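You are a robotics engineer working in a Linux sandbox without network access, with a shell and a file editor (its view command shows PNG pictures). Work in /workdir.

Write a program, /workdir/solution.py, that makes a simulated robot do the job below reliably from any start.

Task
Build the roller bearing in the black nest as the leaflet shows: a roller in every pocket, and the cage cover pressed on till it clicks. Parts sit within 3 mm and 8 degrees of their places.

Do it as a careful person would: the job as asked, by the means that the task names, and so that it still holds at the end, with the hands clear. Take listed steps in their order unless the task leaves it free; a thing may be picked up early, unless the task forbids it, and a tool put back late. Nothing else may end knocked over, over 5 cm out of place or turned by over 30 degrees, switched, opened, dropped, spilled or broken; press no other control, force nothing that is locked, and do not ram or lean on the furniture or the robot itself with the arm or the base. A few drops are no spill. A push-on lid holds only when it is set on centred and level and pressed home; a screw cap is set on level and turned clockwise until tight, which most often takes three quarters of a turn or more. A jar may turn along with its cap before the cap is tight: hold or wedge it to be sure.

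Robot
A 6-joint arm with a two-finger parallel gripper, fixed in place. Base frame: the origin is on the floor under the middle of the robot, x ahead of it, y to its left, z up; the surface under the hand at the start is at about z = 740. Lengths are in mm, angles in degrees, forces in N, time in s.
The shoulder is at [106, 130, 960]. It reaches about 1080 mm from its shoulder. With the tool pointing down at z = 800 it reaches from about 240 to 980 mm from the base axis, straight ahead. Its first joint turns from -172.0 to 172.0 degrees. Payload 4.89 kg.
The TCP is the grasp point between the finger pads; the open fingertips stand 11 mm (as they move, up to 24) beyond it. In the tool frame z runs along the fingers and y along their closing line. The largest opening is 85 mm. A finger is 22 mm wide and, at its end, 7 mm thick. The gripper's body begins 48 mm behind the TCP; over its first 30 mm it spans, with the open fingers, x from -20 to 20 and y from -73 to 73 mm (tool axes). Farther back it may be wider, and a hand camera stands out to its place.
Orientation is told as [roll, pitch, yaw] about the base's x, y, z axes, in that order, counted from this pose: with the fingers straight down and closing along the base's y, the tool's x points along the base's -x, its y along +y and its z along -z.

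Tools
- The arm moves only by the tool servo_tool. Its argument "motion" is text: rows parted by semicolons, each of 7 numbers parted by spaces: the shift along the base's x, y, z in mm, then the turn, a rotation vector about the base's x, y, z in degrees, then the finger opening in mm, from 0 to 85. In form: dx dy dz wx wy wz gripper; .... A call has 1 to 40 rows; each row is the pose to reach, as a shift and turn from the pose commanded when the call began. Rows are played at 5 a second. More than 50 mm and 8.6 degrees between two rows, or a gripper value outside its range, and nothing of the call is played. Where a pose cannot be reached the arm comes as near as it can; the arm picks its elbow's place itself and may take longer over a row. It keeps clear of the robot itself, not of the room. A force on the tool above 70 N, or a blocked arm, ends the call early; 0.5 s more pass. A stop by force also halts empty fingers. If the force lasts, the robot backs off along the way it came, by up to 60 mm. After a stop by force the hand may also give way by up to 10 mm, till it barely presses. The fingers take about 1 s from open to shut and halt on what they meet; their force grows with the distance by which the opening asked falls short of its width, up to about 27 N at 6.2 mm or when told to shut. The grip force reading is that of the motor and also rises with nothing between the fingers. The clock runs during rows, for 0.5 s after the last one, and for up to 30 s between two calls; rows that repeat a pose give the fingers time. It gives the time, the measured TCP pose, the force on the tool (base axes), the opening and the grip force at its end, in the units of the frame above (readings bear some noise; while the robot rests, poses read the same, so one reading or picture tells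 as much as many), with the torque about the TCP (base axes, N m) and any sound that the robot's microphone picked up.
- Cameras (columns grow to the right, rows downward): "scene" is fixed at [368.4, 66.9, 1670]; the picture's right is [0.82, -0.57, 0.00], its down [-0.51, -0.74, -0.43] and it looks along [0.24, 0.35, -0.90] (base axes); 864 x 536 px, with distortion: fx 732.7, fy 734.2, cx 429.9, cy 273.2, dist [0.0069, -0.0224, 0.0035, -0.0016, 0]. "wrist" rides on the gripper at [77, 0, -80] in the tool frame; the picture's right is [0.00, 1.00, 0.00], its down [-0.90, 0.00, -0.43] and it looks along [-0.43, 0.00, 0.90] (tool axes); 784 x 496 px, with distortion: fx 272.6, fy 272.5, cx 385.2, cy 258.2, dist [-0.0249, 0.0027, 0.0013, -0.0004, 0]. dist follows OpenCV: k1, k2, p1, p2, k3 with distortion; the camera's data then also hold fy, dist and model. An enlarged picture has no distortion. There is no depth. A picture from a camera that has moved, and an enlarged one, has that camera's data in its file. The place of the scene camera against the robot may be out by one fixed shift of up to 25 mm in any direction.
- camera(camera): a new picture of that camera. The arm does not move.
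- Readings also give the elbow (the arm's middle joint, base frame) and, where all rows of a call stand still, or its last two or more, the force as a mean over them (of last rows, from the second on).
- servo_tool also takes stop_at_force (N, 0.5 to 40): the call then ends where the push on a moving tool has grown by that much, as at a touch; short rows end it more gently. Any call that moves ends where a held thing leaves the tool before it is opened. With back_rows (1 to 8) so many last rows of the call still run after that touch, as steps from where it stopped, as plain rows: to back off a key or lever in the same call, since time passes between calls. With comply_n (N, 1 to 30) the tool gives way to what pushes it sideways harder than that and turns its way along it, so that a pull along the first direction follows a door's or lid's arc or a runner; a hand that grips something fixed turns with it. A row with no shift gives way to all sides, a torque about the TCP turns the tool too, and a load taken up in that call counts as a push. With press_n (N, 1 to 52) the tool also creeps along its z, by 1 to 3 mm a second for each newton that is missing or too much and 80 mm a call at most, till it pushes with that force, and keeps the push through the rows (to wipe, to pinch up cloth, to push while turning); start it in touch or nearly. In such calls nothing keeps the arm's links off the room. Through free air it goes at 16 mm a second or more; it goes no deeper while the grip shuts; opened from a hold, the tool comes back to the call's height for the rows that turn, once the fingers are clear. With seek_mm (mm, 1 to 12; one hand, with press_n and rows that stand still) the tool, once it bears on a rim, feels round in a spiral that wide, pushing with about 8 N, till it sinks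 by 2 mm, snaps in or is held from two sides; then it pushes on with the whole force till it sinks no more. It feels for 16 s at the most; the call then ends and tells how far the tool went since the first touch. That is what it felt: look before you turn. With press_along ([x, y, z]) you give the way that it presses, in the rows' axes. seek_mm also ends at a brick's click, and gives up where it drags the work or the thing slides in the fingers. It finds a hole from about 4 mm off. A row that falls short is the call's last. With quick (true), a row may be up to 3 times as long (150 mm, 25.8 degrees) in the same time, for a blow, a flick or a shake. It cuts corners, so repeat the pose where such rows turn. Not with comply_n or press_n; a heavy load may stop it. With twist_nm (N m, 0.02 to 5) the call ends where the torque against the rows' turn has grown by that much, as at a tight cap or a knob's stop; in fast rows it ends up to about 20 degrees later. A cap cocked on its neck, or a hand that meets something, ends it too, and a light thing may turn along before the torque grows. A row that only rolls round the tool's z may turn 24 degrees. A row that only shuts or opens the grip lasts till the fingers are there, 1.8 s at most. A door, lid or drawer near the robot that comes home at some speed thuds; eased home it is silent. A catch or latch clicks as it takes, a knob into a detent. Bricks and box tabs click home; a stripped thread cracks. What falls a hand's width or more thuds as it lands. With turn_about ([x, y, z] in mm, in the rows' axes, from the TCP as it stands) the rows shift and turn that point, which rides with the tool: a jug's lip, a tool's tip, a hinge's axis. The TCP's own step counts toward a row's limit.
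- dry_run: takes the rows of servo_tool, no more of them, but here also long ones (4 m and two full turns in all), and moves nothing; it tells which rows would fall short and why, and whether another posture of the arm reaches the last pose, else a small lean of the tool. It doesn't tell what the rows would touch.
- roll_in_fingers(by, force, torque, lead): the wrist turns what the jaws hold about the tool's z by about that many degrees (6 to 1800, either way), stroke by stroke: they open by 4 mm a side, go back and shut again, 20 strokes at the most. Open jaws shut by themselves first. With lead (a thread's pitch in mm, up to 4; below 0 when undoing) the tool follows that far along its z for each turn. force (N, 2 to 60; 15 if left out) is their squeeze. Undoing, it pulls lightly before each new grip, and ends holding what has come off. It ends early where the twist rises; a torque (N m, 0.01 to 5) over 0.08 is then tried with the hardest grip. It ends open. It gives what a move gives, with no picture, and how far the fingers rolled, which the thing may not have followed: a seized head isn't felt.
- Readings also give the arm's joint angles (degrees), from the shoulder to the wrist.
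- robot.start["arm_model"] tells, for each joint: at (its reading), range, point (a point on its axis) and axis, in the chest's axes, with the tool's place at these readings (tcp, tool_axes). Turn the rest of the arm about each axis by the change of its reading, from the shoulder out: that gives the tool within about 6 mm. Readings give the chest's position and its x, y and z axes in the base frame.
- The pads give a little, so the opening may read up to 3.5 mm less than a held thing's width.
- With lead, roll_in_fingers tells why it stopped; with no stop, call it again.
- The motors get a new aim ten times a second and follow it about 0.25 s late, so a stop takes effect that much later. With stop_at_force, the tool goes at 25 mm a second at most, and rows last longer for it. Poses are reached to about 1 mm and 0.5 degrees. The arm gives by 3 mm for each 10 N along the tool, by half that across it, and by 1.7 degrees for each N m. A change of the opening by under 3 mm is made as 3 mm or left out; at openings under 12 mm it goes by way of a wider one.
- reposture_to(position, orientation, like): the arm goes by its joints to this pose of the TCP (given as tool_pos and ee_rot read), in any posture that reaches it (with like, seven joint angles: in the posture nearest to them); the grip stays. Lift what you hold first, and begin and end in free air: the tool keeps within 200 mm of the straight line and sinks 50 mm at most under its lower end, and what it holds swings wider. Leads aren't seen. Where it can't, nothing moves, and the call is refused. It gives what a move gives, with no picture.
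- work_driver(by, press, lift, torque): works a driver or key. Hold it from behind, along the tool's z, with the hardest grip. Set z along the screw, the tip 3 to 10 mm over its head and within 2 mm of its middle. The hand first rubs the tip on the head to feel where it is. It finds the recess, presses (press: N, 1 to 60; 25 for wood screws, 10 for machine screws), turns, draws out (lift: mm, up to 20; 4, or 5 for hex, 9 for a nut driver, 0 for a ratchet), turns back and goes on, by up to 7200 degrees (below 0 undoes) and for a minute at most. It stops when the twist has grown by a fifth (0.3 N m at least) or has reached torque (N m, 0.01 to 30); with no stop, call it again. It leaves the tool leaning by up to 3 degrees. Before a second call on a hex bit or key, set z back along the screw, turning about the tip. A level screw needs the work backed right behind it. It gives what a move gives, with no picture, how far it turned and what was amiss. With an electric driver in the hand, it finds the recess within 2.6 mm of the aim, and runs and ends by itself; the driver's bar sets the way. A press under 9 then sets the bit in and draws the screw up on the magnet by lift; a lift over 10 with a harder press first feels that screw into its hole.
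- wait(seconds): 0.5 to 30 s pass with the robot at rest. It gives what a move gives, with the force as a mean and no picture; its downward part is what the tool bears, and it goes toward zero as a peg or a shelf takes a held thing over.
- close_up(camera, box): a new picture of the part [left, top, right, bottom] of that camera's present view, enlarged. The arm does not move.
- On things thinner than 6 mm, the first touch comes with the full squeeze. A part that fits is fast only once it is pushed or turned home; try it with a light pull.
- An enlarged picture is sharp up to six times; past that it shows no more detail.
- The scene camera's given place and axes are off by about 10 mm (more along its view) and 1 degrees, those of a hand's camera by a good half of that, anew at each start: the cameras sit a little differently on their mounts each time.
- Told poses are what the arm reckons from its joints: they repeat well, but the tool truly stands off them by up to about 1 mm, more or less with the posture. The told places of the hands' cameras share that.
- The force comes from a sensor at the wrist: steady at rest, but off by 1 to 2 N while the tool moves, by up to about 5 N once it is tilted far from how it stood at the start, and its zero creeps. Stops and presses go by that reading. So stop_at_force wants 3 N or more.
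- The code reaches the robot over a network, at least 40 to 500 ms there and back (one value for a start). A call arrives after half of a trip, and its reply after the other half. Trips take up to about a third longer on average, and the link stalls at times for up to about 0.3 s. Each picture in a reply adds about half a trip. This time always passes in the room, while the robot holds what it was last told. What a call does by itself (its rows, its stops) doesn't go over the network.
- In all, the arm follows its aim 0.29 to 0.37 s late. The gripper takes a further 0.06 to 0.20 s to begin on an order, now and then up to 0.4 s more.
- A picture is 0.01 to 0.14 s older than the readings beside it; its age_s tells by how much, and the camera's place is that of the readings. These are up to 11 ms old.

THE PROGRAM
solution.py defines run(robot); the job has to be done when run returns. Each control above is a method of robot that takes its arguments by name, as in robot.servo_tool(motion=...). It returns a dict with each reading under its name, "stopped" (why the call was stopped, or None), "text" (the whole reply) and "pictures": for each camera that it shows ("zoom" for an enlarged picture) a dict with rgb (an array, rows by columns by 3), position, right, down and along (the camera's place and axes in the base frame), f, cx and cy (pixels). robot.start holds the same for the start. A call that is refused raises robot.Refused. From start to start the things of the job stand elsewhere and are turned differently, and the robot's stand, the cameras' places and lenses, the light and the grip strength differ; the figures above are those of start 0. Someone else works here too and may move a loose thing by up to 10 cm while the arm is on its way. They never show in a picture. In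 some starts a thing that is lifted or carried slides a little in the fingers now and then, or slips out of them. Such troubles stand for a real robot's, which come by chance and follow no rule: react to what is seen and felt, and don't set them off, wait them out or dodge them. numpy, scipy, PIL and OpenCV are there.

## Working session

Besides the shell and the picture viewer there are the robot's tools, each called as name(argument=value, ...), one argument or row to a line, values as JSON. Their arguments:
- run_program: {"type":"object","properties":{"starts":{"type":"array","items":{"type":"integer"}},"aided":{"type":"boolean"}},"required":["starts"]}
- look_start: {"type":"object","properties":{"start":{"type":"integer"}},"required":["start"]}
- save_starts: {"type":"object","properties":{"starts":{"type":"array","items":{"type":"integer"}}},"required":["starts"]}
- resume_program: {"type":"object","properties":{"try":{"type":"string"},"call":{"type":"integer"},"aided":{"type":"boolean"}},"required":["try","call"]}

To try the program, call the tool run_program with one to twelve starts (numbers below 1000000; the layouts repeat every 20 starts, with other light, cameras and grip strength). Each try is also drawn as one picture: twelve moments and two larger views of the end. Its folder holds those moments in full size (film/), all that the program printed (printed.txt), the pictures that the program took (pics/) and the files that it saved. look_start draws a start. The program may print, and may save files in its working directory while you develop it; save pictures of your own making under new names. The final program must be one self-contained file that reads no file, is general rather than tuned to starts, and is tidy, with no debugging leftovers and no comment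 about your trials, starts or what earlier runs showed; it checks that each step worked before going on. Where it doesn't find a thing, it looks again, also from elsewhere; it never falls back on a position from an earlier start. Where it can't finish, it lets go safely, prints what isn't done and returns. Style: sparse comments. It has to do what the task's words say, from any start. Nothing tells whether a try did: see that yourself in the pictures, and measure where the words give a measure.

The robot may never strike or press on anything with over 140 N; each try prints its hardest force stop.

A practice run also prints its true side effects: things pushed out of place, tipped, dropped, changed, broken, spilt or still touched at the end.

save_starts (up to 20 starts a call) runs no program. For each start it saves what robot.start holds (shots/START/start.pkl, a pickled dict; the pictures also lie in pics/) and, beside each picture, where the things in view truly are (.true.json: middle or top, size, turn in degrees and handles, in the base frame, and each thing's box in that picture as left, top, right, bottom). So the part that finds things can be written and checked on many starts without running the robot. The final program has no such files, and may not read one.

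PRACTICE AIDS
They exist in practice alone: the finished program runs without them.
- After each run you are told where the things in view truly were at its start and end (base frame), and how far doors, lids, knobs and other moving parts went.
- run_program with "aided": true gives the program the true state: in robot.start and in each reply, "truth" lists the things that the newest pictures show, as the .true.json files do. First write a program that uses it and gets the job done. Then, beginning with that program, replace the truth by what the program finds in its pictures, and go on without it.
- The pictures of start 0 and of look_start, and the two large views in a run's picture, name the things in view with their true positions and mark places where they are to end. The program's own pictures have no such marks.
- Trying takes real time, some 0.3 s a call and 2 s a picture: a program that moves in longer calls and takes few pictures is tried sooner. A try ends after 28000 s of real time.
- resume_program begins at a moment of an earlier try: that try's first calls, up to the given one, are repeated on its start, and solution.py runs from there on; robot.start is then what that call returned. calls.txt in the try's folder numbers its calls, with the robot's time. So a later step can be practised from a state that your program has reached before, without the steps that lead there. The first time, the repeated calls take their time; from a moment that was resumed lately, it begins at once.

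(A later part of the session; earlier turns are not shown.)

```bash
cd /workdir && wc -l src/*.py && cat mk.sh && cat src/a_vision.py
```

```text
  477 src/a_vision.py
  192 src/b_chart.py
  132 src/c_arm.py
  579 src/d_job.py
   19 src/dev_log.py
   42 src/dev_run.py
   40 src/x_collect.py
 1481 total
cat src/a_vision.py src/b_chart.py src/c_arm.py src/d_job.py src/dev_log.py src/dev_run.py > solution.py
echo "_DROPS = ${1:-{\}}" >> solution.py
python3 -m py_compile solution.py; tail -1 solution.py
"""Builds the roller bearing in its nest: outer ring, cage, inner ring, nine rollers, cover.

Lengths are in mm and angles in degrees. A pose is a 4 x 4 matrix. The origin of a part
is the middle of its top face.
"""
from collections import namedtuple
from dataclasses import dataclass

import cv2
import numpy as np
from scipy import ndimage
from scipy.optimize import least_squares
from scipy.spatial.transform import Rotation

TABLE_Z = 740.0
UP = np.array([0.0, 0.0, 1.0])

NEST_HALF, NEST_HEIGHT, POST_HEIGHT = 60.0, 20.0, 23.0
RIM_RADIUS, RIM_HEIGHT = 43.0, 5.0
HOLDER_HEIGHT, HOLDER_FLOOR, PEDESTAL_HEIGHT = 14.0, 7.0, 17.0
POCKETS, PITCH_RADIUS = 9, 24.8
CARRY_HEIGHT = 39.0  # of a carried part's foot above the nest's floor

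FINGER_HALF = 11.0
HAND_BOXES = [((60, 110), (-55, 55), (-135, -78)), ((-58, 0), (-25, 25), (-127, -83)),
              ((-40, 40), (-40, 40), (-190, -95)), ((-60, 60), (-60, 60), (-300, -190))]
CAMERA_AT = np.array([77.1, 0.0, -79.8])
CAMERA_AXES = np.array([[0, 1, 0], [-0.9028, 0, -0.4301], [-0.4301, 0, 0.9028]])


class Trouble(Exception):
    """A step that cannot be finished."""


# ---------------------------------------------------------------- geometry

def turn(vector):
    return Rotation.from_rotvec(vector, degrees=True).as_matrix()


def pose(place, axes=None):
    result = np.eye(4)
    result[:3, 3] = place
    if axes is not None:
        result[:3, :3] = axes
    return result


def apply(frame, points):
    return np.asarray(points, float) @ frame[:3, :3].T + frame[:3, 3]


def heading(angle):
    angle = np.radians(angle)
    return np.stack([np.cos(angle), np.sin(angle), np.zeros_like(angle)], -1)


def bearing(vector):
    return float(np.degrees(np.arctan2(vector[1], vector[0])))


def wrap(angle, period=360.0):
    return (angle + period / 2) % period - period / 2


def ramp(value, low, high):
    return np.clip((value - low) / (high - low), 0, 1)


def tilt(frame):
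    return float(np.degrees(np.arccos(np.clip(frame[2, 2], -1, 1))))


def apart(a, b):
    return float(np.hypot(a[0] - b[0], a[1] - b[1]))


def at_height(place, z):
    return np.array([place[0], place[1], z], float)


def tool_axes(yaw, lean=0.0):
    """With a lean above 0 the hand leans to the camera's side."""
    return turn(UP * yaw) @ turn([0, -lean, 0]) @ np.diag([-1.0, 1.0, -1.0])


def tip_reach(gap):
    return float(np.interp(gap, [0, 12, 24, 37, 58, 72, 85], [24, 24.1, 23.8, 23, 19.6, 15.7, 11.1]))


def finger_boxes(gap):
    """The pad, its backing and the links of each finger, as spans along the tool's axes."""
    tip, half = tip_reach(gap), gap / 2
    one = [((-FINGER_HALF, FINGER_HALF), (half, half + 7.5), (tip - 38, tip)),
           ((-8, 8), (half + 7, half + 15), (tip - 38, tip - 3)),
           ((-18, 18), (half, half + 32), (-60, tip - 38)),
           ((-20, 20), (0, 73), (-95, -55))]
    return one + [(x, (-y[1], -y[0]), z) for x, y, z in one]


def box_points(box, spacing=1e3):
    axes = [np.linspace(a, b, int(np.ceil((b - a) / spacing)) + 1) for a, b in box]
    return np.stack(np.meshgrid(*axes), -1).reshape(-1, 3)


# ---------------------------------------------------------------- edge models

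# Each row is a point on a convex edge with the normals of the two faces that meet there.
Edges = namedtuple("Edges", "point along face_a face_b")


def join(models):
    return Edges(*(np.vstack(column) for column in zip(*models)))


def circle(radius, z, slope_a, slope_b, count=60):
    """Slopes give a face's normal: 0 is outward, 90 up, 180 inward."""
    out = heading(np.arange(count) * 360 / count)
    faces = [np.cos(s) * out + np.sin(s) * UP for s in np.radians([slope_a, slope_b])]
    return Edges(radius * out + z * UP, np.cross(UP, out), *faces)


def line(start, end, face_a, face_b, count):
    start, end = np.asarray(start, float), np.asarray(end, float)
    share = (np.arange(count)[:, None] + 0.5) / count
    along = (end - start) / np.linalg.norm(end - start)
    return Edges(start + share * (end - start), *(np.tile(v, (count, 1)) for v in (along, face_a, face_b)))


def repeated(model, count):
    return join(Edges(*(column @ turn(UP * 360 * k / count).T for column in model)) for k in range(count))


def end_edges(outside, bore, chamfer):
    edges = [circle(outside - chamfer, 0, 90, 45), circle(outside, -chamfer, 45, 0)]
    if bore:
        edges += [circle(bore + chamfer, 0, 90, 135), circle(bore, -chamfer, 135, 180)]
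    return join(edges)


def prong_edges():
    edges = [line((28.8, -3, 0), (28.8, 3, 0), UP, (1, 0, 0), 5)]
    for s in (-1, 1):
        side = heading(110.0 * s)
        edges.append(line((21.7, 0.35 * s, 0), (28.8, 3 * s, 0), UP, 0.9 * side + 0.45 * UP, 6))
    return repeated(join(edges), POCKETS)


PLATE_EDGES = repeated(line((59.9, -55, -0.6), (59.9, 55, -0.6), (-1, 0, -0.05), (-1, 0, -0.05), 30), 4)
POST_EDGES = join([circle(12.05, POST_HEIGHT, 90, 33), circle(14.75, POST_HEIGHT - 4.1, 33, 0)])
NEST_EDGES = join([PLATE_EDGES, POST_EDGES, circle(38, RIM_HEIGHT, 150, 150), circle(36.45, 0, 180, 180)])


@dataclass(frozen=True, eq=False)
class Part:
    name: str
    radius: float
    height: float
    depth: float  # how far down the part the fingertips reach
    seat: float  # its top above the nest's floor once it is in place
    edges: Edges


OUTER = Part("outer ring", 36.0, 27.0, 17.0, 27.0, end_edges(35.85, 30.85, 0.95))
CAGE = Part("cage", 28.8, 24.0, 10.0, 24.0, join([prong_edges(), circle(19.4, -21.4, 90, 180, 40)]))
INNER = Part("inner ring", 18.6, 27.0, 12.0, 27.0, end_edges(18.42, 14.85, 0.85))
ROLLER = Part("roller", 6.0, 20.0, 10.0, 23.0, end_edges(5.95, 0, 0.9))
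COVER = Part("cover", 29.0, 6.0, 6.0, 30.0, end_edges(29.05, 19.35, 0.6))


def moved(edges, frame):
    return Edges(apply(frame, edges.point), *(column @ frame[:3, :3].T for column in edges[1:]))


def flipped(part, frame):
    """The same cylinder with its other end as the top."""
    return frame @ pose(-UP * part.height, turn([180, 0, 0]))


def body_edges(part, sight):
    """The edges of a part about its middle as they show from the side; sight is in its own axes."""
    half = UP * part.height / 2
    edges = [moved(part.edges, pose(half))]
    if part is CAGE:
        prong = [line((28.8, 3 * s, -9), (28.8, 3 * s, 11), (1, 0, 0), heading(110.0 * s), 8) for s in (-1, 1)]
        return join(edges + [repeated(join(prong), POCKETS), circle(29, -9.4, 90, 0), circle(29, -12, 0, -90)])
    side = part.radius * heading(bearing(sight) + 90)
    edges.append(moved(part.edges, pose(-half, turn([180, 0, 0]))))
    return join(edges + [line(s * side - 0.9 * half, s * side + 0.9 * half, -sight, -sight, 40) for s in (-1, 1)])


# ---------------------------------------------------------------- pictures

class View:
    """A picture with its camera; mount is the camera's shift and turn from its told place."""

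    def __init__(self, picture, mount=np.zeros(6), gap=None, table=None):
        self.rgb = np.asarray(picture["rgb"], np.float32)
        self.focal = np.array([picture["f"], picture.get("fy", picture["f"])])
        self.middle = np.array([picture["cx"], picture["cy"]])
        self.dist = picture.get("dist")
        u, _, vt = np.linalg.svd(np.array([picture[k] for k in ("right", "down", "along")], float))
        self.told = pose(picture["position"], (u @ vt).T)
        self.tool = self.told @ np.linalg.inv(pose(CAMERA_AT, CAMERA_AXES.T))
        self.gap = gap
        self.remount(mount)
        self.table = self.table_tint() if table is None else table

    def remount(self, mount):
        self.camera = self.told @ pose(mount[:3], turn(mount[3:]))
        self.eye = self.camera[:3, 3]
        self.cache = {}

    def project(self, points):
        local = (points - self.eye) @ self.camera[:3, :3]
        depth = np.maximum(local[..., 2], 1e-3)
        x, y = np.clip(local[..., 0] / depth, -2, 2), np.clip(local[..., 1] / depth, -2, 2)
        if self.dist is not None:
            k1, k2, p1, p2, k3 = self.dist
            r = x * x + y * y
            gain = 1 + r * (k1 + r * (k2 + r * k3))
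            x, y = x * gain + 2 * p1 * x * y + p2 * (r + 2 * x * x), y * gain + p1 * (r + 2 * y * y) + 2 * p2 * x * y
        return np.stack([x, y], -1) * self.focal + self.middle

    def sample(self, image, points):
        return read(image, self.project(points))

    def slide(self, place, z):
        """The point at height z that is seen in line with place."""
        return self.eye + (place - self.eye) * (z - self.eye[2]) / (place[2] - self.eye[2])

    def pixels_per_mm(self, place):
        return self.focal[0] / np.linalg.norm(place - self.eye)

    def cached(self, key, make):
        if key not in self.cache:
            self.cache[key] = make()
        return self.cache[key]

    @property
    def clear(self):
        """1 where the fingers do not cover the picture."""
        def make():
            mask = np.ones(self.rgb.shape[:2], np.float32)
            for box in finger_boxes(self.gap) if self.gap is not None else []:
                grown = [(a - 1.5, b + 1.5) for a, b in box]
                corners = self.project(apply(self.tool, box_points(grown)))
                cv2.fillConvexPoly(mask, cv2.convexHull(corners.astype(np.int32)), 0)
            return mask
        return self.cached("clear", make)

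    @property
    def tints(self):
        """Per pixel: log of blue over red, log of red over green, log of brightness."""
        def make():
            red, green, blue = cv2.split(np.log(cv2.GaussianBlur(self.rgb, (0, 0), 0.7) + 8))
            return cv2.merge([blue - red, red - green, green])
        return self.cached("tints", make)

    def table_tint(self):
        """The tint of the bluest large surface."""
        tints = self.tints[::3, ::3][self.clear[::3, ::3] > 0]
        warmth = tints[:, 1] - tints[:, 0]
        return np.median(tints[np.abs(warmth - np.percentile(warmth, 10)) < 0.2], 0)

    @property
    def materials(self):
        """Per pixel, from 0 to 1: anything but the blue table, steel or white, brass, red."""
        def make():
            blue, red, light = cv2.split(self.tints - self.table)
            warm, coloured = ramp(red - blue, 0.17, 0.42), ramp(red - blue, 0.8, 1.1)
            warm = np.maximum(warm, ramp(self.rgb.min(2), 235, 250))
            reddish = ramp(red + 0.5 * blue, 0.0, 0.2)
            steel = warm * (1 - coloured) * ramp(light, -0.45, -0.15)
            thing = warm + ramp(blue - red, 0.35, 0.55)
            return np.dstack([thing, steel, coloured * (1 - reddish), coloured * reddish]).astype(np.float32)
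        return self.cached("materials", make)

    def slopes(self, blur):
        """The colour structure tensor, scaled so that a step reads the same at every blur."""
        def make():
            image = cv2.GaussianBlur(np.sqrt(self.rgb + 8), (0, 0), blur)
            dx, dy = (cv2.Sobel(image, cv2.CV_32F, *order, scale=blur * 0.3) for order in ((1, 0), (0, 1)))
            return cv2.merge([(dx * dx).mean(2), (dx * dy).mean(2), (dy * dy).mean(2)])
        return self.cached(("slopes", blur), make)


def read(image, pixels):
    return cv2.remap(image, pixels.astype(np.float32), None, cv2.INTER_LINEAR, borderMode=cv2.BORDER_CONSTANT)


class Grid:
    """A level square of sample points; arrays on it are indexed by x, then y."""

    def __init__(self, centre, half, step):
        self.step = step
        count = int(half / step)
        self.corner = np.asarray(centre[:2], float) - count * step
        ticks = np.arange(2 * count + 1) * step
        self.xy = np.stack(np.meshgrid(ticks, ticks, indexing="ij"), -1) + self.corner

    def level(self, z):
        return np.dstack([self.xy, np.full(self.xy.shape[:2], z)])

    def lookup(self, array, points):
        cells = (np.asarray(points)[..., :2] - self.corner) / self.step
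        return ndimage.map_coordinates(array, np.moveaxis(cells, -1, 0), order=1, mode="nearest")

    def band_mean(self, array, inner, outer):
        reach = int(outer / self.step) + 1
        radius = np.hypot(*np.mgrid[-reach:reach + 1, -reach:reach + 1]) * self.step
        kernel = np.clip(np.minimum(outer - radius, radius - inner if inner else 1e3) / self.step + 0.5, 0, 1)
        return cv2.filter2D(array.astype(np.float32), -1, kernel / kernel.sum(), borderType=cv2.BORDER_CONSTANT)

    def peaks(self, score, least, spacing, most=30):
        found = []
        tops = np.argwhere((score >= least) & (score == ndimage.maximum_filter(score, 3)))
        for i, j in sorted(tops, key=lambda cell: -score[tuple(cell)])[:20 * most]:
            if all(apart(self.xy[i, j], other) > spacing for other, _ in found):
                found.append((self.xy[i, j], float(score[i, j])))
        return found[:most]


def visible(view, edges, frame):
    points = apply(frame, edges.point)
    sight = (view.eye - points) @ frame[:3, :3]
    sight /= np.linalg.norm(sight, axis=1)[:, None]
    facing = np.maximum((sight * edges.face_a).sum(1), (sight * edges.face_b).sum(1)) > 0.08
    keep = facing & (view.sample(view.clear, points[None])[0] > 0.5)
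    return Edges(*(column[keep] for column in edges))


def edge_scores(view, edges, axes, places, blur):
    """How well the picture's edges follow the model, from 0 to 1, for each trial pose."""
    points = edges.point @ axes.transpose(0, 2, 1) + places[:, None]
    pixels = view.project(points)
    along = view.project(points + 0.1 * edges.along @ axes.transpose(0, 2, 1)) - pixels
    tx, ty = np.moveaxis(along / (np.linalg.norm(along, axis=-1, keepdims=True) + 1e-9), -1, 0)
    xx, xy, yy = np.moveaxis(read(view.slopes(blur), pixels), -1, 0)
    across = np.sqrt(np.maximum(xx * ty * ty - 2 * xy * tx * ty + yy * tx * tx, 0))
    lengthwise = np.sqrt(np.maximum(xx * tx * tx + 2 * xy * tx * ty + yy * ty * ty, 0))
    strength = np.maximum(across - 2 * lengthwise, 0)
    return (strength / (strength + 0.7)).mean(1)


def fit(view, edges, guess, shifts=(), turns=(), trials=1500, coarseness=1.0):
    """The pose that best explains the edges, and its score.

    It is sought within plus or minus each of the shifts (vectors) and turns (rotation vectors).
    """
    edges = visible(view, edges, guess)
    if len(edges.point) < 15:
        return guess, 0.0
    shifts, turns = np.reshape(shifts, (-1, 3)), np.reshape(turns, (-1, 3))
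    size = len(shifts) + len(turns)
    rng = np.random.default_rng(0)

    def frames(numbers):
        axes = turn(numbers[:, len(shifts):] @ turns) @ guess[:3, :3]
        return axes, guess[:3, 3] + numbers[:, :len(shifts)] @ shifts

    scale = view.pixels_per_mm(guess[:3, 3])
    numbers = rng.uniform(-1, 1, (trials, size))
    for k, blur_mm in enumerate((0.45, 0.45, 0.3, 0.3, 0.3, 0.2, 0.2, 0.2, 0.2, 0.2)):
        blur = max(1.0, round(2 * coarseness * blur_mm * scale) / 2)
        scores = edge_scores(view, edges, *frames(numbers), blur)
        order = np.argsort(-scores)
        best, score = numbers[order[0]], scores[order[0]]
        elite = numbers[order[:max(10, 40 - 5 * k)]]
        parents = elite[rng.integers(len(elite), size=(3, trials // 5))]
        jitter = rng.normal(0, 0.12 * 0.65 ** k, parents[0].shape)
        numbers = np.vstack([elite, np.clip(parents[0] + 0.4 * (parents[1] - parents[2]) + jitter, -1.2, 1.2)])
    axes, places = frames(best[None])
    return pose(places[0], axes[0]), float(score)


def level_shifts(sideways):
    return [[sideways, 0, 0], [0, sideways, 0]]


def sight_shifts(view, place, sideways, height):
    """Level shifts, and one along the line of sight that changes the height by that much."""
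    sight = place - view.eye
    return level_shifts(sideways) + [sight * height / sight[2]]


def match_edges(view, edges, frame, reach):
    """Model points, the nearest strong edge in the picture for each, and its normal there."""
    edges = visible(view, edges, frame)
    points = apply(frame, edges.point)
    pixels = view.project(points)
    along = view.project(points + 0.1 * edges.along @ frame[:3, :3].T) - pixels
    normal = along[:, ::-1] * [1, -1] / np.linalg.norm(along, axis=1)[:, None]
    steps = np.linspace(-1, 1, 41) * reach * view.pixels_per_mm(frame[:3, 3])
    profile = read(cv2.GaussianBlur(view.rgb, (0, 0), 1), pixels[:, None] + steps[:, None] * normal[:, None])
    slope = ndimage.gaussian_filter1d(np.linalg.norm(np.gradient(profile, axis=1), axis=2), 2, axis=1)
    peak = slope.argmax(1)
    keep = (peak > 1) & (peak < len(steps) - 2)
    return edges.point[keep], (pixels + steps[peak, None] * normal)[keep], normal[keep]


# ---------------------------------------------------------------- the nest

def nest_maps(view, grid, z):
    """Where a level plane looks like the table, and where like the black nest."""
    points = grid.level(z)
    seen = view.sample(view.clear, points) > 0.9
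    blue, red, light = np.moveaxis(view.sample(view.tints, points) - view.table, -1, 0)
    table = seen & (red - blue < 0.27)
    table_light = np.median(light[table]) if table.any() else 0.0
    return table, seen & ~table & (red - blue < 0.9) & (light < table_light - 0.1)


def nest_candidates(view, z):
    grid = Grid((0, 0), 1200, 4.0)
    table, black = nest_maps(view, grid, z)
    score = grid.band_mean(black, 25, 55) * grid.band_mean(table, 92, 112) * (1 - grid.band_mean(black, 92, 112))
    return [at_height(place, z) for place, _ in grid.peaks(score, 0.3, 80, 3)]


def leaflet_side(view, nest):
    """The bearing from the nest to the white leaflet behind it."""
    patch = box_points(((220, 320), (-120, 120), (20, 20)), 10)

    def whiteness(side):
        points = apply(pose(nest[:3, 3], turn(UP * side)), patch)
        return view.sample(view.materials, points[None])[0, :, 1].mean()

    outward = bearing(nest[:3, 3])
    nearest = outward + wrap(bearing(nest[:3, 0]) - outward, 90)
    return max((nearest, nearest - 90 * np.sign(nearest - outward)), key=whiteness)


def fit_nest(view, near, edges=NEST_EDGES):
    """The nest's pose (the middle of its floor) from a picture of it, and the fit's score."""
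    grid = Grid(near, 150, 1.5)
    table, black = nest_maps(view, grid, near[2])
    contrast = black.astype(np.float32) - table
    ticks = np.arange(-70, 71) * grid.step
    x, y = np.meshgrid(ticks, ticks, indexing="ij")
    best = (-np.inf, near, 0.0)
    for yaw in np.arange(0, 90, 3.0):
        c, s, _ = heading(yaw)
        inset = NEST_HALF - np.maximum(np.abs(c * x + s * y), np.abs(c * y - s * x))
        score = cv2.filter2D(contrast, -1, np.sign(inset) * (np.abs(inset) < 12), borderType=cv2.BORDER_CONSTANT)
        cell = np.unravel_index(score.argmax(), score.shape)
        if score[cell] > best[0]:
            best = (score[cell], at_height(grid.xy[cell], near[2]), yaw)
    frame, score = pose(best[1], turn(UP * best[2])), 0.0
    for sideways, height, yaw, lean in ((5, 14, 3, 0), (1.5, 3, 1, 1.5)):
        frame, score = fit(view, edges, frame, sight_shifts(view, frame[:3, 3], sideways, height),
                           np.diag([lean, lean, yaw]), 3000)
    return frame, score


def solve_mount(views, frames, floor):
    """The camera's mount and the nest's pose that agree with all views, and the error left."""
    yaws = [bearing(frame[:3, 0]) for frame in frames]
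    frames = [frame @ pose((0, 0, 0), turn(UP * 90 * round((yaws[0] - yaw) / 90))) for frame, yaw in zip(frames, yaws)]
    matches = [match_edges(view, NEST_EDGES, frame, 0.8) for view, frame in zip(views, frames)]

    def nest(x):
        return pose((x[6], x[7], floor), turn(UP * x[8]))

    scales = [view.pixels_per_mm(frame[:3, 3]) for view, frame in zip(views, frames)]

    def errors(x):
        rows = [x[:6] * [0.02, 0.02, 0.02, 0.2, 0.2, 0.2]]
        for view, scale, (points, pixels, normals) in zip(views, scales, matches):
            view.remount(x[:6])
            rows.append(((view.project(apply(nest(x), points)) - pixels) * normals).sum(1) / scale)
        return np.concatenate(rows)

    x = np.r_[np.zeros(6), np.mean([frame[:2, 3] for frame in frames], 0), yaws[0]]
    for loss in ("linear", "cauchy"):
        x = least_squares(errors, x, loss=loss, f_scale=0.2).x
    return x[:6], nest(x), float(np.median(np.abs(errors(x))))
```

```bash
cd /workdir && cat src/b_chart.py src/c_arm.py
```

```text
# ---------------------------------------------------------------- parts

def best_of(fits):
    return max(fits, key=lambda one: one[1])


def spins(part, angle):
    return [UP * angle] if part is CAGE else []


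def fit_standing(view, part, top):
    """The pose of an upright part near top, and the fit's score. It may stand higher or lower."""
    level, score = fit(view, part.edges, pose(top), level_shifts(7), spins(part, 20), 4000)
    free, free_score = fit(view, part.edges, level, sight_shifts(view, level[:3, 3], 1.5, 16), spins(part, 3), 3000)
    return (free, free_score) if abs(free[2, 3] - top[2]) > 3.5 and free_score > score + 0.012 else (level, score)


def fit_tilted(view, part, top):
    """The pose of a part that leans on something near top, and the fit's score."""
    def attempt(frame, sideways, height, lean, trials, coarseness):
        shifts = sight_shifts(view, frame[:3, 3], sideways, height)
        turns = [*(lean * frame[:3, :2].T), *(frame[:3, :3] @ spin for spin in spins(part, 1.5 * lean))]
        return fit(view, part.edges, frame, shifts, turns, trials, coarseness)

    leans = [[0, 0, 0], *(22 * heading(np.arange(0, 360, 60.0))), *(45 * heading(np.arange(0, 360, 36.0)))]
    guesses = (pose(top - UP * part.height / 2, turn(lean)) @ pose(UP * part.height / 2) for lean in leans)
    found = sorted((attempt(guess, 13, 20, 14, 4000, 2.0) for guess in guesses), key=lambda one: -one[1])
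    return best_of(attempt(frame, 2, 9, 5, 4000, 1.0) for frame, _ in found[:3])


def fit_on_side(view, part, frame, reach, yaw, trials):
    """Refines the pose of a lying part. A roller is taken to lie level at the given height."""
    middle = frame @ pose(-UP * part.height / 2)
    sight = (middle[:3, 3] - view.eye) @ middle[:3, :3]
    shifts, turns = level_shifts(reach), [UP * yaw]
    if part is not ROLLER:
        shifts = sight_shifts(view, middle[:3, 3], reach, 6)
        turns += [yaw * heading(bearing(frame[:3, 2]) + 90)] + [frame[:3, :3] @ spin for spin in spins(part, yaw)]
    middle, score = fit(view, body_edges(part, sight / np.linalg.norm(sight)), middle, shifts, turns, trials, 1 + (reach > 12))
    return middle @ pose(UP * part.height / 2), score


def fit_lying(view, part, middle):
    """The pose of a part that lies on its side near middle, and the fit's score."""
    on_side = turn([0, 90, 0]) @ turn(UP * 180 / POCKETS)
    guesses = (pose(middle, turn(UP * yaw) @ on_side) @ pose(UP * part.height / 2)
               for yaw in range(0, 360 if part is CAGE else 180, 20))
    reach = 12 if part is ROLLER else 18
    found = sorted((fit_on_side(view, part, guess, reach, 11, 5000) for guess in guesses), key=lambda one: -one[1])
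    return best_of(fit_on_side(view, part, frame, 2, 8, 3000) for frame, _ in found[:3])


def pocket_look(view, top):
    """How well a seated roller fits at top, and how much brass shows there."""
    disc = np.vstack([radius * heading(np.arange(0, 360, 30.0)) for radius in (1.5, 3, 4.2)])
    _, score = fit(view, ROLLER.edges, pose(top), sight_shifts(view, top, 1.3, 4), trials=500)
    return score, view.sample(view.materials, (top + disc)[None])[0, :, 2].mean()


def find_stray(before, after, nest):
    """The middle and the direction of the largest new thing on the nest, or None."""
    grid = Grid(nest[:3, 3], 130, 1.0)
    points = grid.level(nest[2, 3] + 25)
    seen = before.sample(before.clear, points) * after.sample(after.clear, points) > 0.9
    change = after.sample(after.tints, points) - before.sample(before.tints, points)
    change = np.linalg.norm(change - np.median(change[seen], 0), axis=-1) * seen
    labels, _ = ndimage.label(grid.band_mean(change > 0.3, 0, 4) > 0.5)
    on_nest = np.abs((grid.xy - nest[:2, 3]) @ nest[:2, :2]).max(-1) < NEST_HALF + 2
    areas = np.bincount(labels[on_nest & (labels > 0)], minlength=1)
    if areas.max() < 45:
        return None
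    cells = grid.xy[labels == areas.argmax()]
    middle = cv2.minEnclosingCircle(cells.astype(np.float32))[0]
    return at_height(middle, nest[2, 3] + 25), bearing(np.linalg.eigh(np.cov(cells.T))[1][:, 1])


# ---------------------------------------------------------------- the table

Layer = namedtuple("Layer", "thing steel brass red")


class Chart:
    """The table seen from above, pieced together from wrist pictures at three heights."""

    LEVELS = (7.0, 21.0, 27.0)

    def __init__(self, nest, ring_in):
        self.nest, self.ring_in = nest, ring_in
        self.table = nest[2, 3] - NEST_HEIGHT
        self.grid = Grid(nest[:3, 3], 570, 1.5)
        self.sums = np.zeros((len(self.LEVELS), *self.grid.xy.shape[:2], 4), np.float32)
        self.weights = np.zeros((*self.sums.shape[:-1], 1), np.float32)

    def add(self, view, replace=True):
        for sums, weights, level in zip(self.sums, self.weights, self.LEVELS):
            points = self.grid.level(self.table + level)
            steepness = (view.eye[2] - self.table - level) / np.linalg.norm(view.eye - points, axis=-1)
            weight = ((view.sample(view.clear, points) > 0.99) * steepness ** 6)[..., None]
            keep = 1 - replace * ramp(weight, 0.05, 0.15)
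            sums[:] = keep * sums + weight * view.sample(view.materials, points)
            weights[:] = keep * weights + weight
        self.update()

    def erase(self, place, radius):
        self.sums[:, self.distance(place) < radius] = 0
        self.update()

    def update(self):
        seen = self.weights > 0.02
        maps = seen * self.sums / (self.weights + 1e-6)
        self.low, self.middle, self.high = (Layer(*np.moveaxis(layer, -1, 0)) for layer in maps)
        self.unseen = ~seen[1, ..., 0]
        self.from_nest = np.abs((self.grid.xy - self.nest[:2, 3]) @ self.nest[:2, :2]).max(-1) - NEST_HALF
        self.holder = self.opened(~self.opened(self.low.red + self.middle.red < 1.2, 16), 12)
        loose = (self.low.thing > 0.5) & (self.low.red < 0.5) & (self.from_nest > 25)
        solid = self.grid.band_mean(loose, 0, 6)
        self.bulky = self.opened(solid > 0.4, 48)
        self.tall = self.spread(self.bulky, 22) & (solid > 0.6)

        radius = self.distance(self.nest[:3, 3])
        core = (radius < OUTER.radius + 1) * OUTER.seat if self.ring_in else (radius < 16) * POST_HEIGHT
        on_nest = NEST_HEIGHT + np.maximum(core, (radius < RIM_RADIUS + 1) * RIM_HEIGHT)
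        self.ground = self.table + np.where(self.from_nest < 1, on_nest, self.holder * HOLDER_HEIGHT)

    def distance(self, place):
        return np.linalg.norm(self.grid.xy - place[:2], axis=-1)

    def room(self, mask):
        """Each cell's distance from the mask."""
        return np.minimum(cv2.distanceTransform((~mask).astype(np.uint8), cv2.DIST_L2, 5), 1e4) * self.grid.step

    def spread(self, mask, by):
        return self.room(mask) <= by

    def opened(self, mask, radius):
        """The mask without its parts that are narrower than a disc of that radius."""
        return self.spread(~self.spread(~mask, radius), radius)

    def marks(self, part):
        """How much each cell looks like the middle of that part."""
        mean, low, middle, high = self.grid.band_mean, self.low, self.middle, self.high
        if part is ROLLER:
            lying, standing, in_holder = (mean(layer.steel, 0, 5) - 3 * mean(layer.steel + self.unseen, 13, 17)
                                          for layer in (low, middle, high))
            score = np.where(mean(high.red, 8, 14) > 0.4, in_holder, np.maximum(standing, 0.7 * lying))
            return score * (mean(middle.brass, 0, 14) < 0.15)
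        if part in (OUTER, INNER):
            bore = np.linalg.norm(part.edges.point[:, :2], axis=1).min()
            beside = mean(high.steel, bore - 8, bore - 3) + mean(high.steel, part.radius + 3, part.radius + 7)
            lying = mean(middle.steel, 0, 15) - mean(middle.steel, part.radius + 14, part.radius + 20)
            standing = mean(high.steel, bore + 0.5, part.radius - 0.5) - beside
            return np.maximum(standing, 0.6 * lying * (mean(middle.brass, 0, 30) < 0.1))
        band = (mean(low.thing, 20, 28) + mean(low.brass, 20, 28)) / 2
        score = band - mean(low.thing, 0, 12) - mean(low.thing, 36, 42)
        if part is CAGE:
            return np.maximum(score, 0.9 * mean(middle.brass, 0, 25) - mean(middle.steel, 0, 25))
        band = (mean(middle.thing, 20, 28) + 2 * mean(middle.brass, 20, 28)) / 3
        return np.maximum(0.7 * score, band * mean(middle.steel, 0, 17) - mean(middle.thing, 42, 48))

    def find(self, part):
        """Places of loose parts of that kind with their scores, the likeliest first."""
        return self.grid.peaks(self.marks(part) * ~self.bulky * (self.from_nest > 0), 0.3, 2 * part.radius)

    def ground_at(self, place, radius=0.0):
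        """The highest ground within that radius of the place."""
        return float(self.ground[self.distance(place) <= radius + self.grid.step].max(initial=self.table))

    def top_at(self, part, place):
        """Where the top of an upright part at that place is likely to be."""
        support = self.ground_at(place)
        if part is ROLLER and abs(support - self.table - HOLDER_HEIGHT) < 1:
            support = self.table + HOLDER_FLOOR
        if part is COVER and self.grid.lookup(self.middle.steel, [place])[0] > 0.5:
            support = self.table + PEDESTAL_HEIGHT
        return at_height(place, support + part.height)

    def obstacles(self, centre, reach, spared=0.0):
        """Points on the tops of the things around centre, except the low ones within spared of it."""
        distance = self.distance(centre)
        loose = np.where(self.spread(self.holder, 8), self.middle.steel, self.middle.thing) > 0.5
        loose &= (self.middle.red < 0.5) & (self.from_nest > 8)
        height = np.maximum(self.ground - self.table, loose * OUTER.height) * (distance > spared)
        height[self.tall] = np.minimum(10 + 2 * self.room(~self.tall)[self.tall], 280)
        points = np.dstack([self.grid.xy, self.table + height])[::2, ::2]
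        return points[((height > 0) & (distance < reach))[::2, ::2]]

    def free_spots(self, near):
        taken = (self.low.thing + self.middle.thing > 0.5) | self.unseen | (self.from_nest < 0)
        score = np.minimum(self.room(taken), 90) - 0.15 * self.distance(near) + 100
        return [at_height(place, self.table) for place, _ in self.grid.peaks(score, 0, 50, 12)]


# ---------------------------------------------------------------- the arm

class Setback(Exception):
    """A part has slipped out of the fingers, or a move did not get through."""


class Arm:
    """Moves the tool to absolute poses, each given as a place, a yaw and a lean."""

    def __init__(self, robot):
        self.robot = robot
        self.reading = robot.start
        self.mount = np.zeros(6)
        self.lens = View(robot.start["pictures"]["wrist"])
        self.aim = self.lens.tool.copy()
        self.yaw, self.lean, self.opening = float(robot.start["ee_rot"][2]), 0.0, 85.0
        self.table = None
        self.held = None
        self.heard = ""
        model = robot.start["arm_model"]
        joints = np.array(model["point"], float)
        self.shoulder = joints[0] + robot.start["chest position"]
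        across = np.array(model["axis"][1], float)
        self.offset = (joints[6] - joints[0]) @ across
        self.span = sum(np.linalg.norm(np.cross(joints[k + 1] - joints[k], across)) for k in (2, 3))
        self.wrist_link = np.linalg.norm(np.cross(joints[6] - joints[5], UP))
        self.hand_length = joints[5][2] - model["tcp"][2]

    @property
    def place(self):
        return self.aim[:3, 3].copy()

    @property
    def gap(self):
        return self.reading["finger_gap"]

    def facing(self, place):
        """The first joint's angle for a place: the yaw at which the last joint reads zero."""
        to = np.asarray(place)[:2] - self.shoulder[:2]
        return bearing(to) - np.degrees(np.arcsin(min(1.0, self.offset / np.linalg.norm(to))))

    def spare(self, place, yaw, lean=0.0):
        """How much farther the arm could stretch or fold at that pose; below 0 it is out of reach."""
        along = tool_axes(yaw, lean)[:, 2]
        wrist = place - self.hand_length * along
        facing = self.facing(wrist)
        across = heading(facing + 90)
        link = np.cross(along, across)
        stretch = np.linalg.norm(wrist - self.wrist_link * link / np.linalg.norm(link) - self.offset * across - self.shoulder)
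        return min(self.span - stretch, stretch - 170) if abs(yaw - self.facing(place)) <= 150 else -1.0

    def within_reach(self, place, yaw, lean=0.0):
        """The place, drawn in towards the robot as far as the arm needs."""
        inward = at_height(self.shoulder - place, 0) / apart(self.shoulder, place)
        steps = (place + shift * inward for shift in sorted(range(-150, 400, 10), key=abs))
        return next((step for step in steps if self.spare(step, yaw, lean) > 15), place)

    def move(self, place=None, yaw=None, lean=None, opening=None, step=45.0, rest=0, touch=None):
        """Goes straight to the pose. Returns True if the force rose by touch (N) on the way."""
        start = np.r_[self.place, self.yaw, self.lean]
        goal = np.r_[self.place if place is None else place,
                     self.yaw if yaw is None else yaw, self.lean if lean is None else lean]
        if opening is not None:
            self.opening = float(np.clip(opening, 0, 85))
        change = goal - start
        count = int(np.ceil(max(np.linalg.norm(change[:3]) / step, np.linalg.norm(change[3:]) / 7.0, 1)))
        speeds = np.ones(count) if count < 3 or touch else np.r_[0.3, 0.7, np.ones(count - 1), 0.7, 0.3]
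        shares = np.r_[np.cumsum(speeds) / speeds.sum(), np.ones(rest)]
        for first in range(0, len(shares), 40):
            if self.play(start + shares[first:first + 40, None] * change, touch):
                return True
        return False

    def play(self, states, touch):
        frames = [pose(state[:3], tool_axes(*state[3:])) for state in states]
        rows = []
        for frame in frames:
            spin = Rotation.from_matrix(frame[:3, :3] @ self.aim[:3, :3].T).as_rotvec(degrees=True)
            rows.append(" ".join(f"{v:.3f}" for v in (*(frame[:3, 3] - self.place), *spin, self.opening)))
        extra = {"stop_at_force": touch} if touch else {}
        self.reading = self.robot.servo_tool(motion="; ".join(rows), **extra)
        self.heard += str(self.reading.get("heard") or "")
        stopped = self.reading["stopped"]
        if stopped or apart(self.reading["tool_pos"], states[-1]) > 6:
            self.adopt_reading(states)
        else:
            self.aim, (self.yaw, self.lean) = frames[-1], states[-1][3:]
        if self.held and (self.gap < self.held - 3.5 or (stopped and "left the tool" in stopped)):
            self.held = None
            raise Setback("the part slipped out")
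        if stopped and "left the tool" in stopped:
            return self.play(self.rest_of(states), touch)
        if stopped and not touch or apart(self.place, states[-1]) > 6 and not stopped:
            raise Setback(f"the arm did not get through ({stopped or 'out of reach'})")
        return bool(stopped)

    def adopt_reading(self, states):
        axes = Rotation.from_euler("xyz", self.reading["ee_rot"], degrees=True).as_matrix() @ tool_axes(0)
        self.aim = pose(self.reading["tool_pos"], axes)
        turned = [np.trace(tool_axes(*state[3:]).T @ axes) for state in states]
        near = states[int(np.argmax(turned))][3]
        self.yaw = near + wrap(bearing(axes[:3, 1]) - 90 - near)
        self.lean = float(np.degrees(np.arcsin(-axes[2, 0])))

    def rest_of(self, states):
        here = np.r_[self.place, self.yaw, self.lean]
        return states[int(np.argmin(np.linalg.norm(states - here, axis=1))):]

    def look(self, place=None, radius=None):
        """A wrist picture; with a place, enlarged to show that much around it."""
        if place is None:
            picture = self.robot.camera(camera="wrist")["pictures"]["wrist"]
        else:
            self.lens.told = self.aim @ pose(CAMERA_AT, CAMERA_AXES.T)
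            self.lens.remount(self.mount)
            rim = radius * heading(np.arange(0.0, 360, 30))
            pixels = self.lens.project(np.vstack([place + rim, place + rim - UP * min(radius, 20)]))
            size = np.array(self.lens.rgb.shape[1::-1])
            middle = (pixels.min(0) + pixels.max(0)) / 2
            half = np.clip((pixels.max(0) - pixels.min(0)) / 2, size / 12, size / 2)
            middle = np.clip(middle, half, size - half)
            box = [int(v) for v in np.r_[middle - half, middle + half]]
            picture = self.robot.close_up(camera="wrist", box=box)["pictures"]["zoom"]
        view = View(picture, self.mount, self.gap, self.table)
        # The camera's told place is the finer reading of where the tool stands.
        miss = view.tool[:3, 3] - self.place
        self.aim[:3, 3] += miss * (0.35 if np.linalg.norm(miss) < 1.5 else 0.8)
        slant = Rotation.from_matrix(view.tool[:3, :3] @ self.aim[:3, :3].T).as_rotvec(degrees=True)
        self.aim[:3, :3] = turn(0.35 * slant) @ self.aim[:3, :3]
        return view
```

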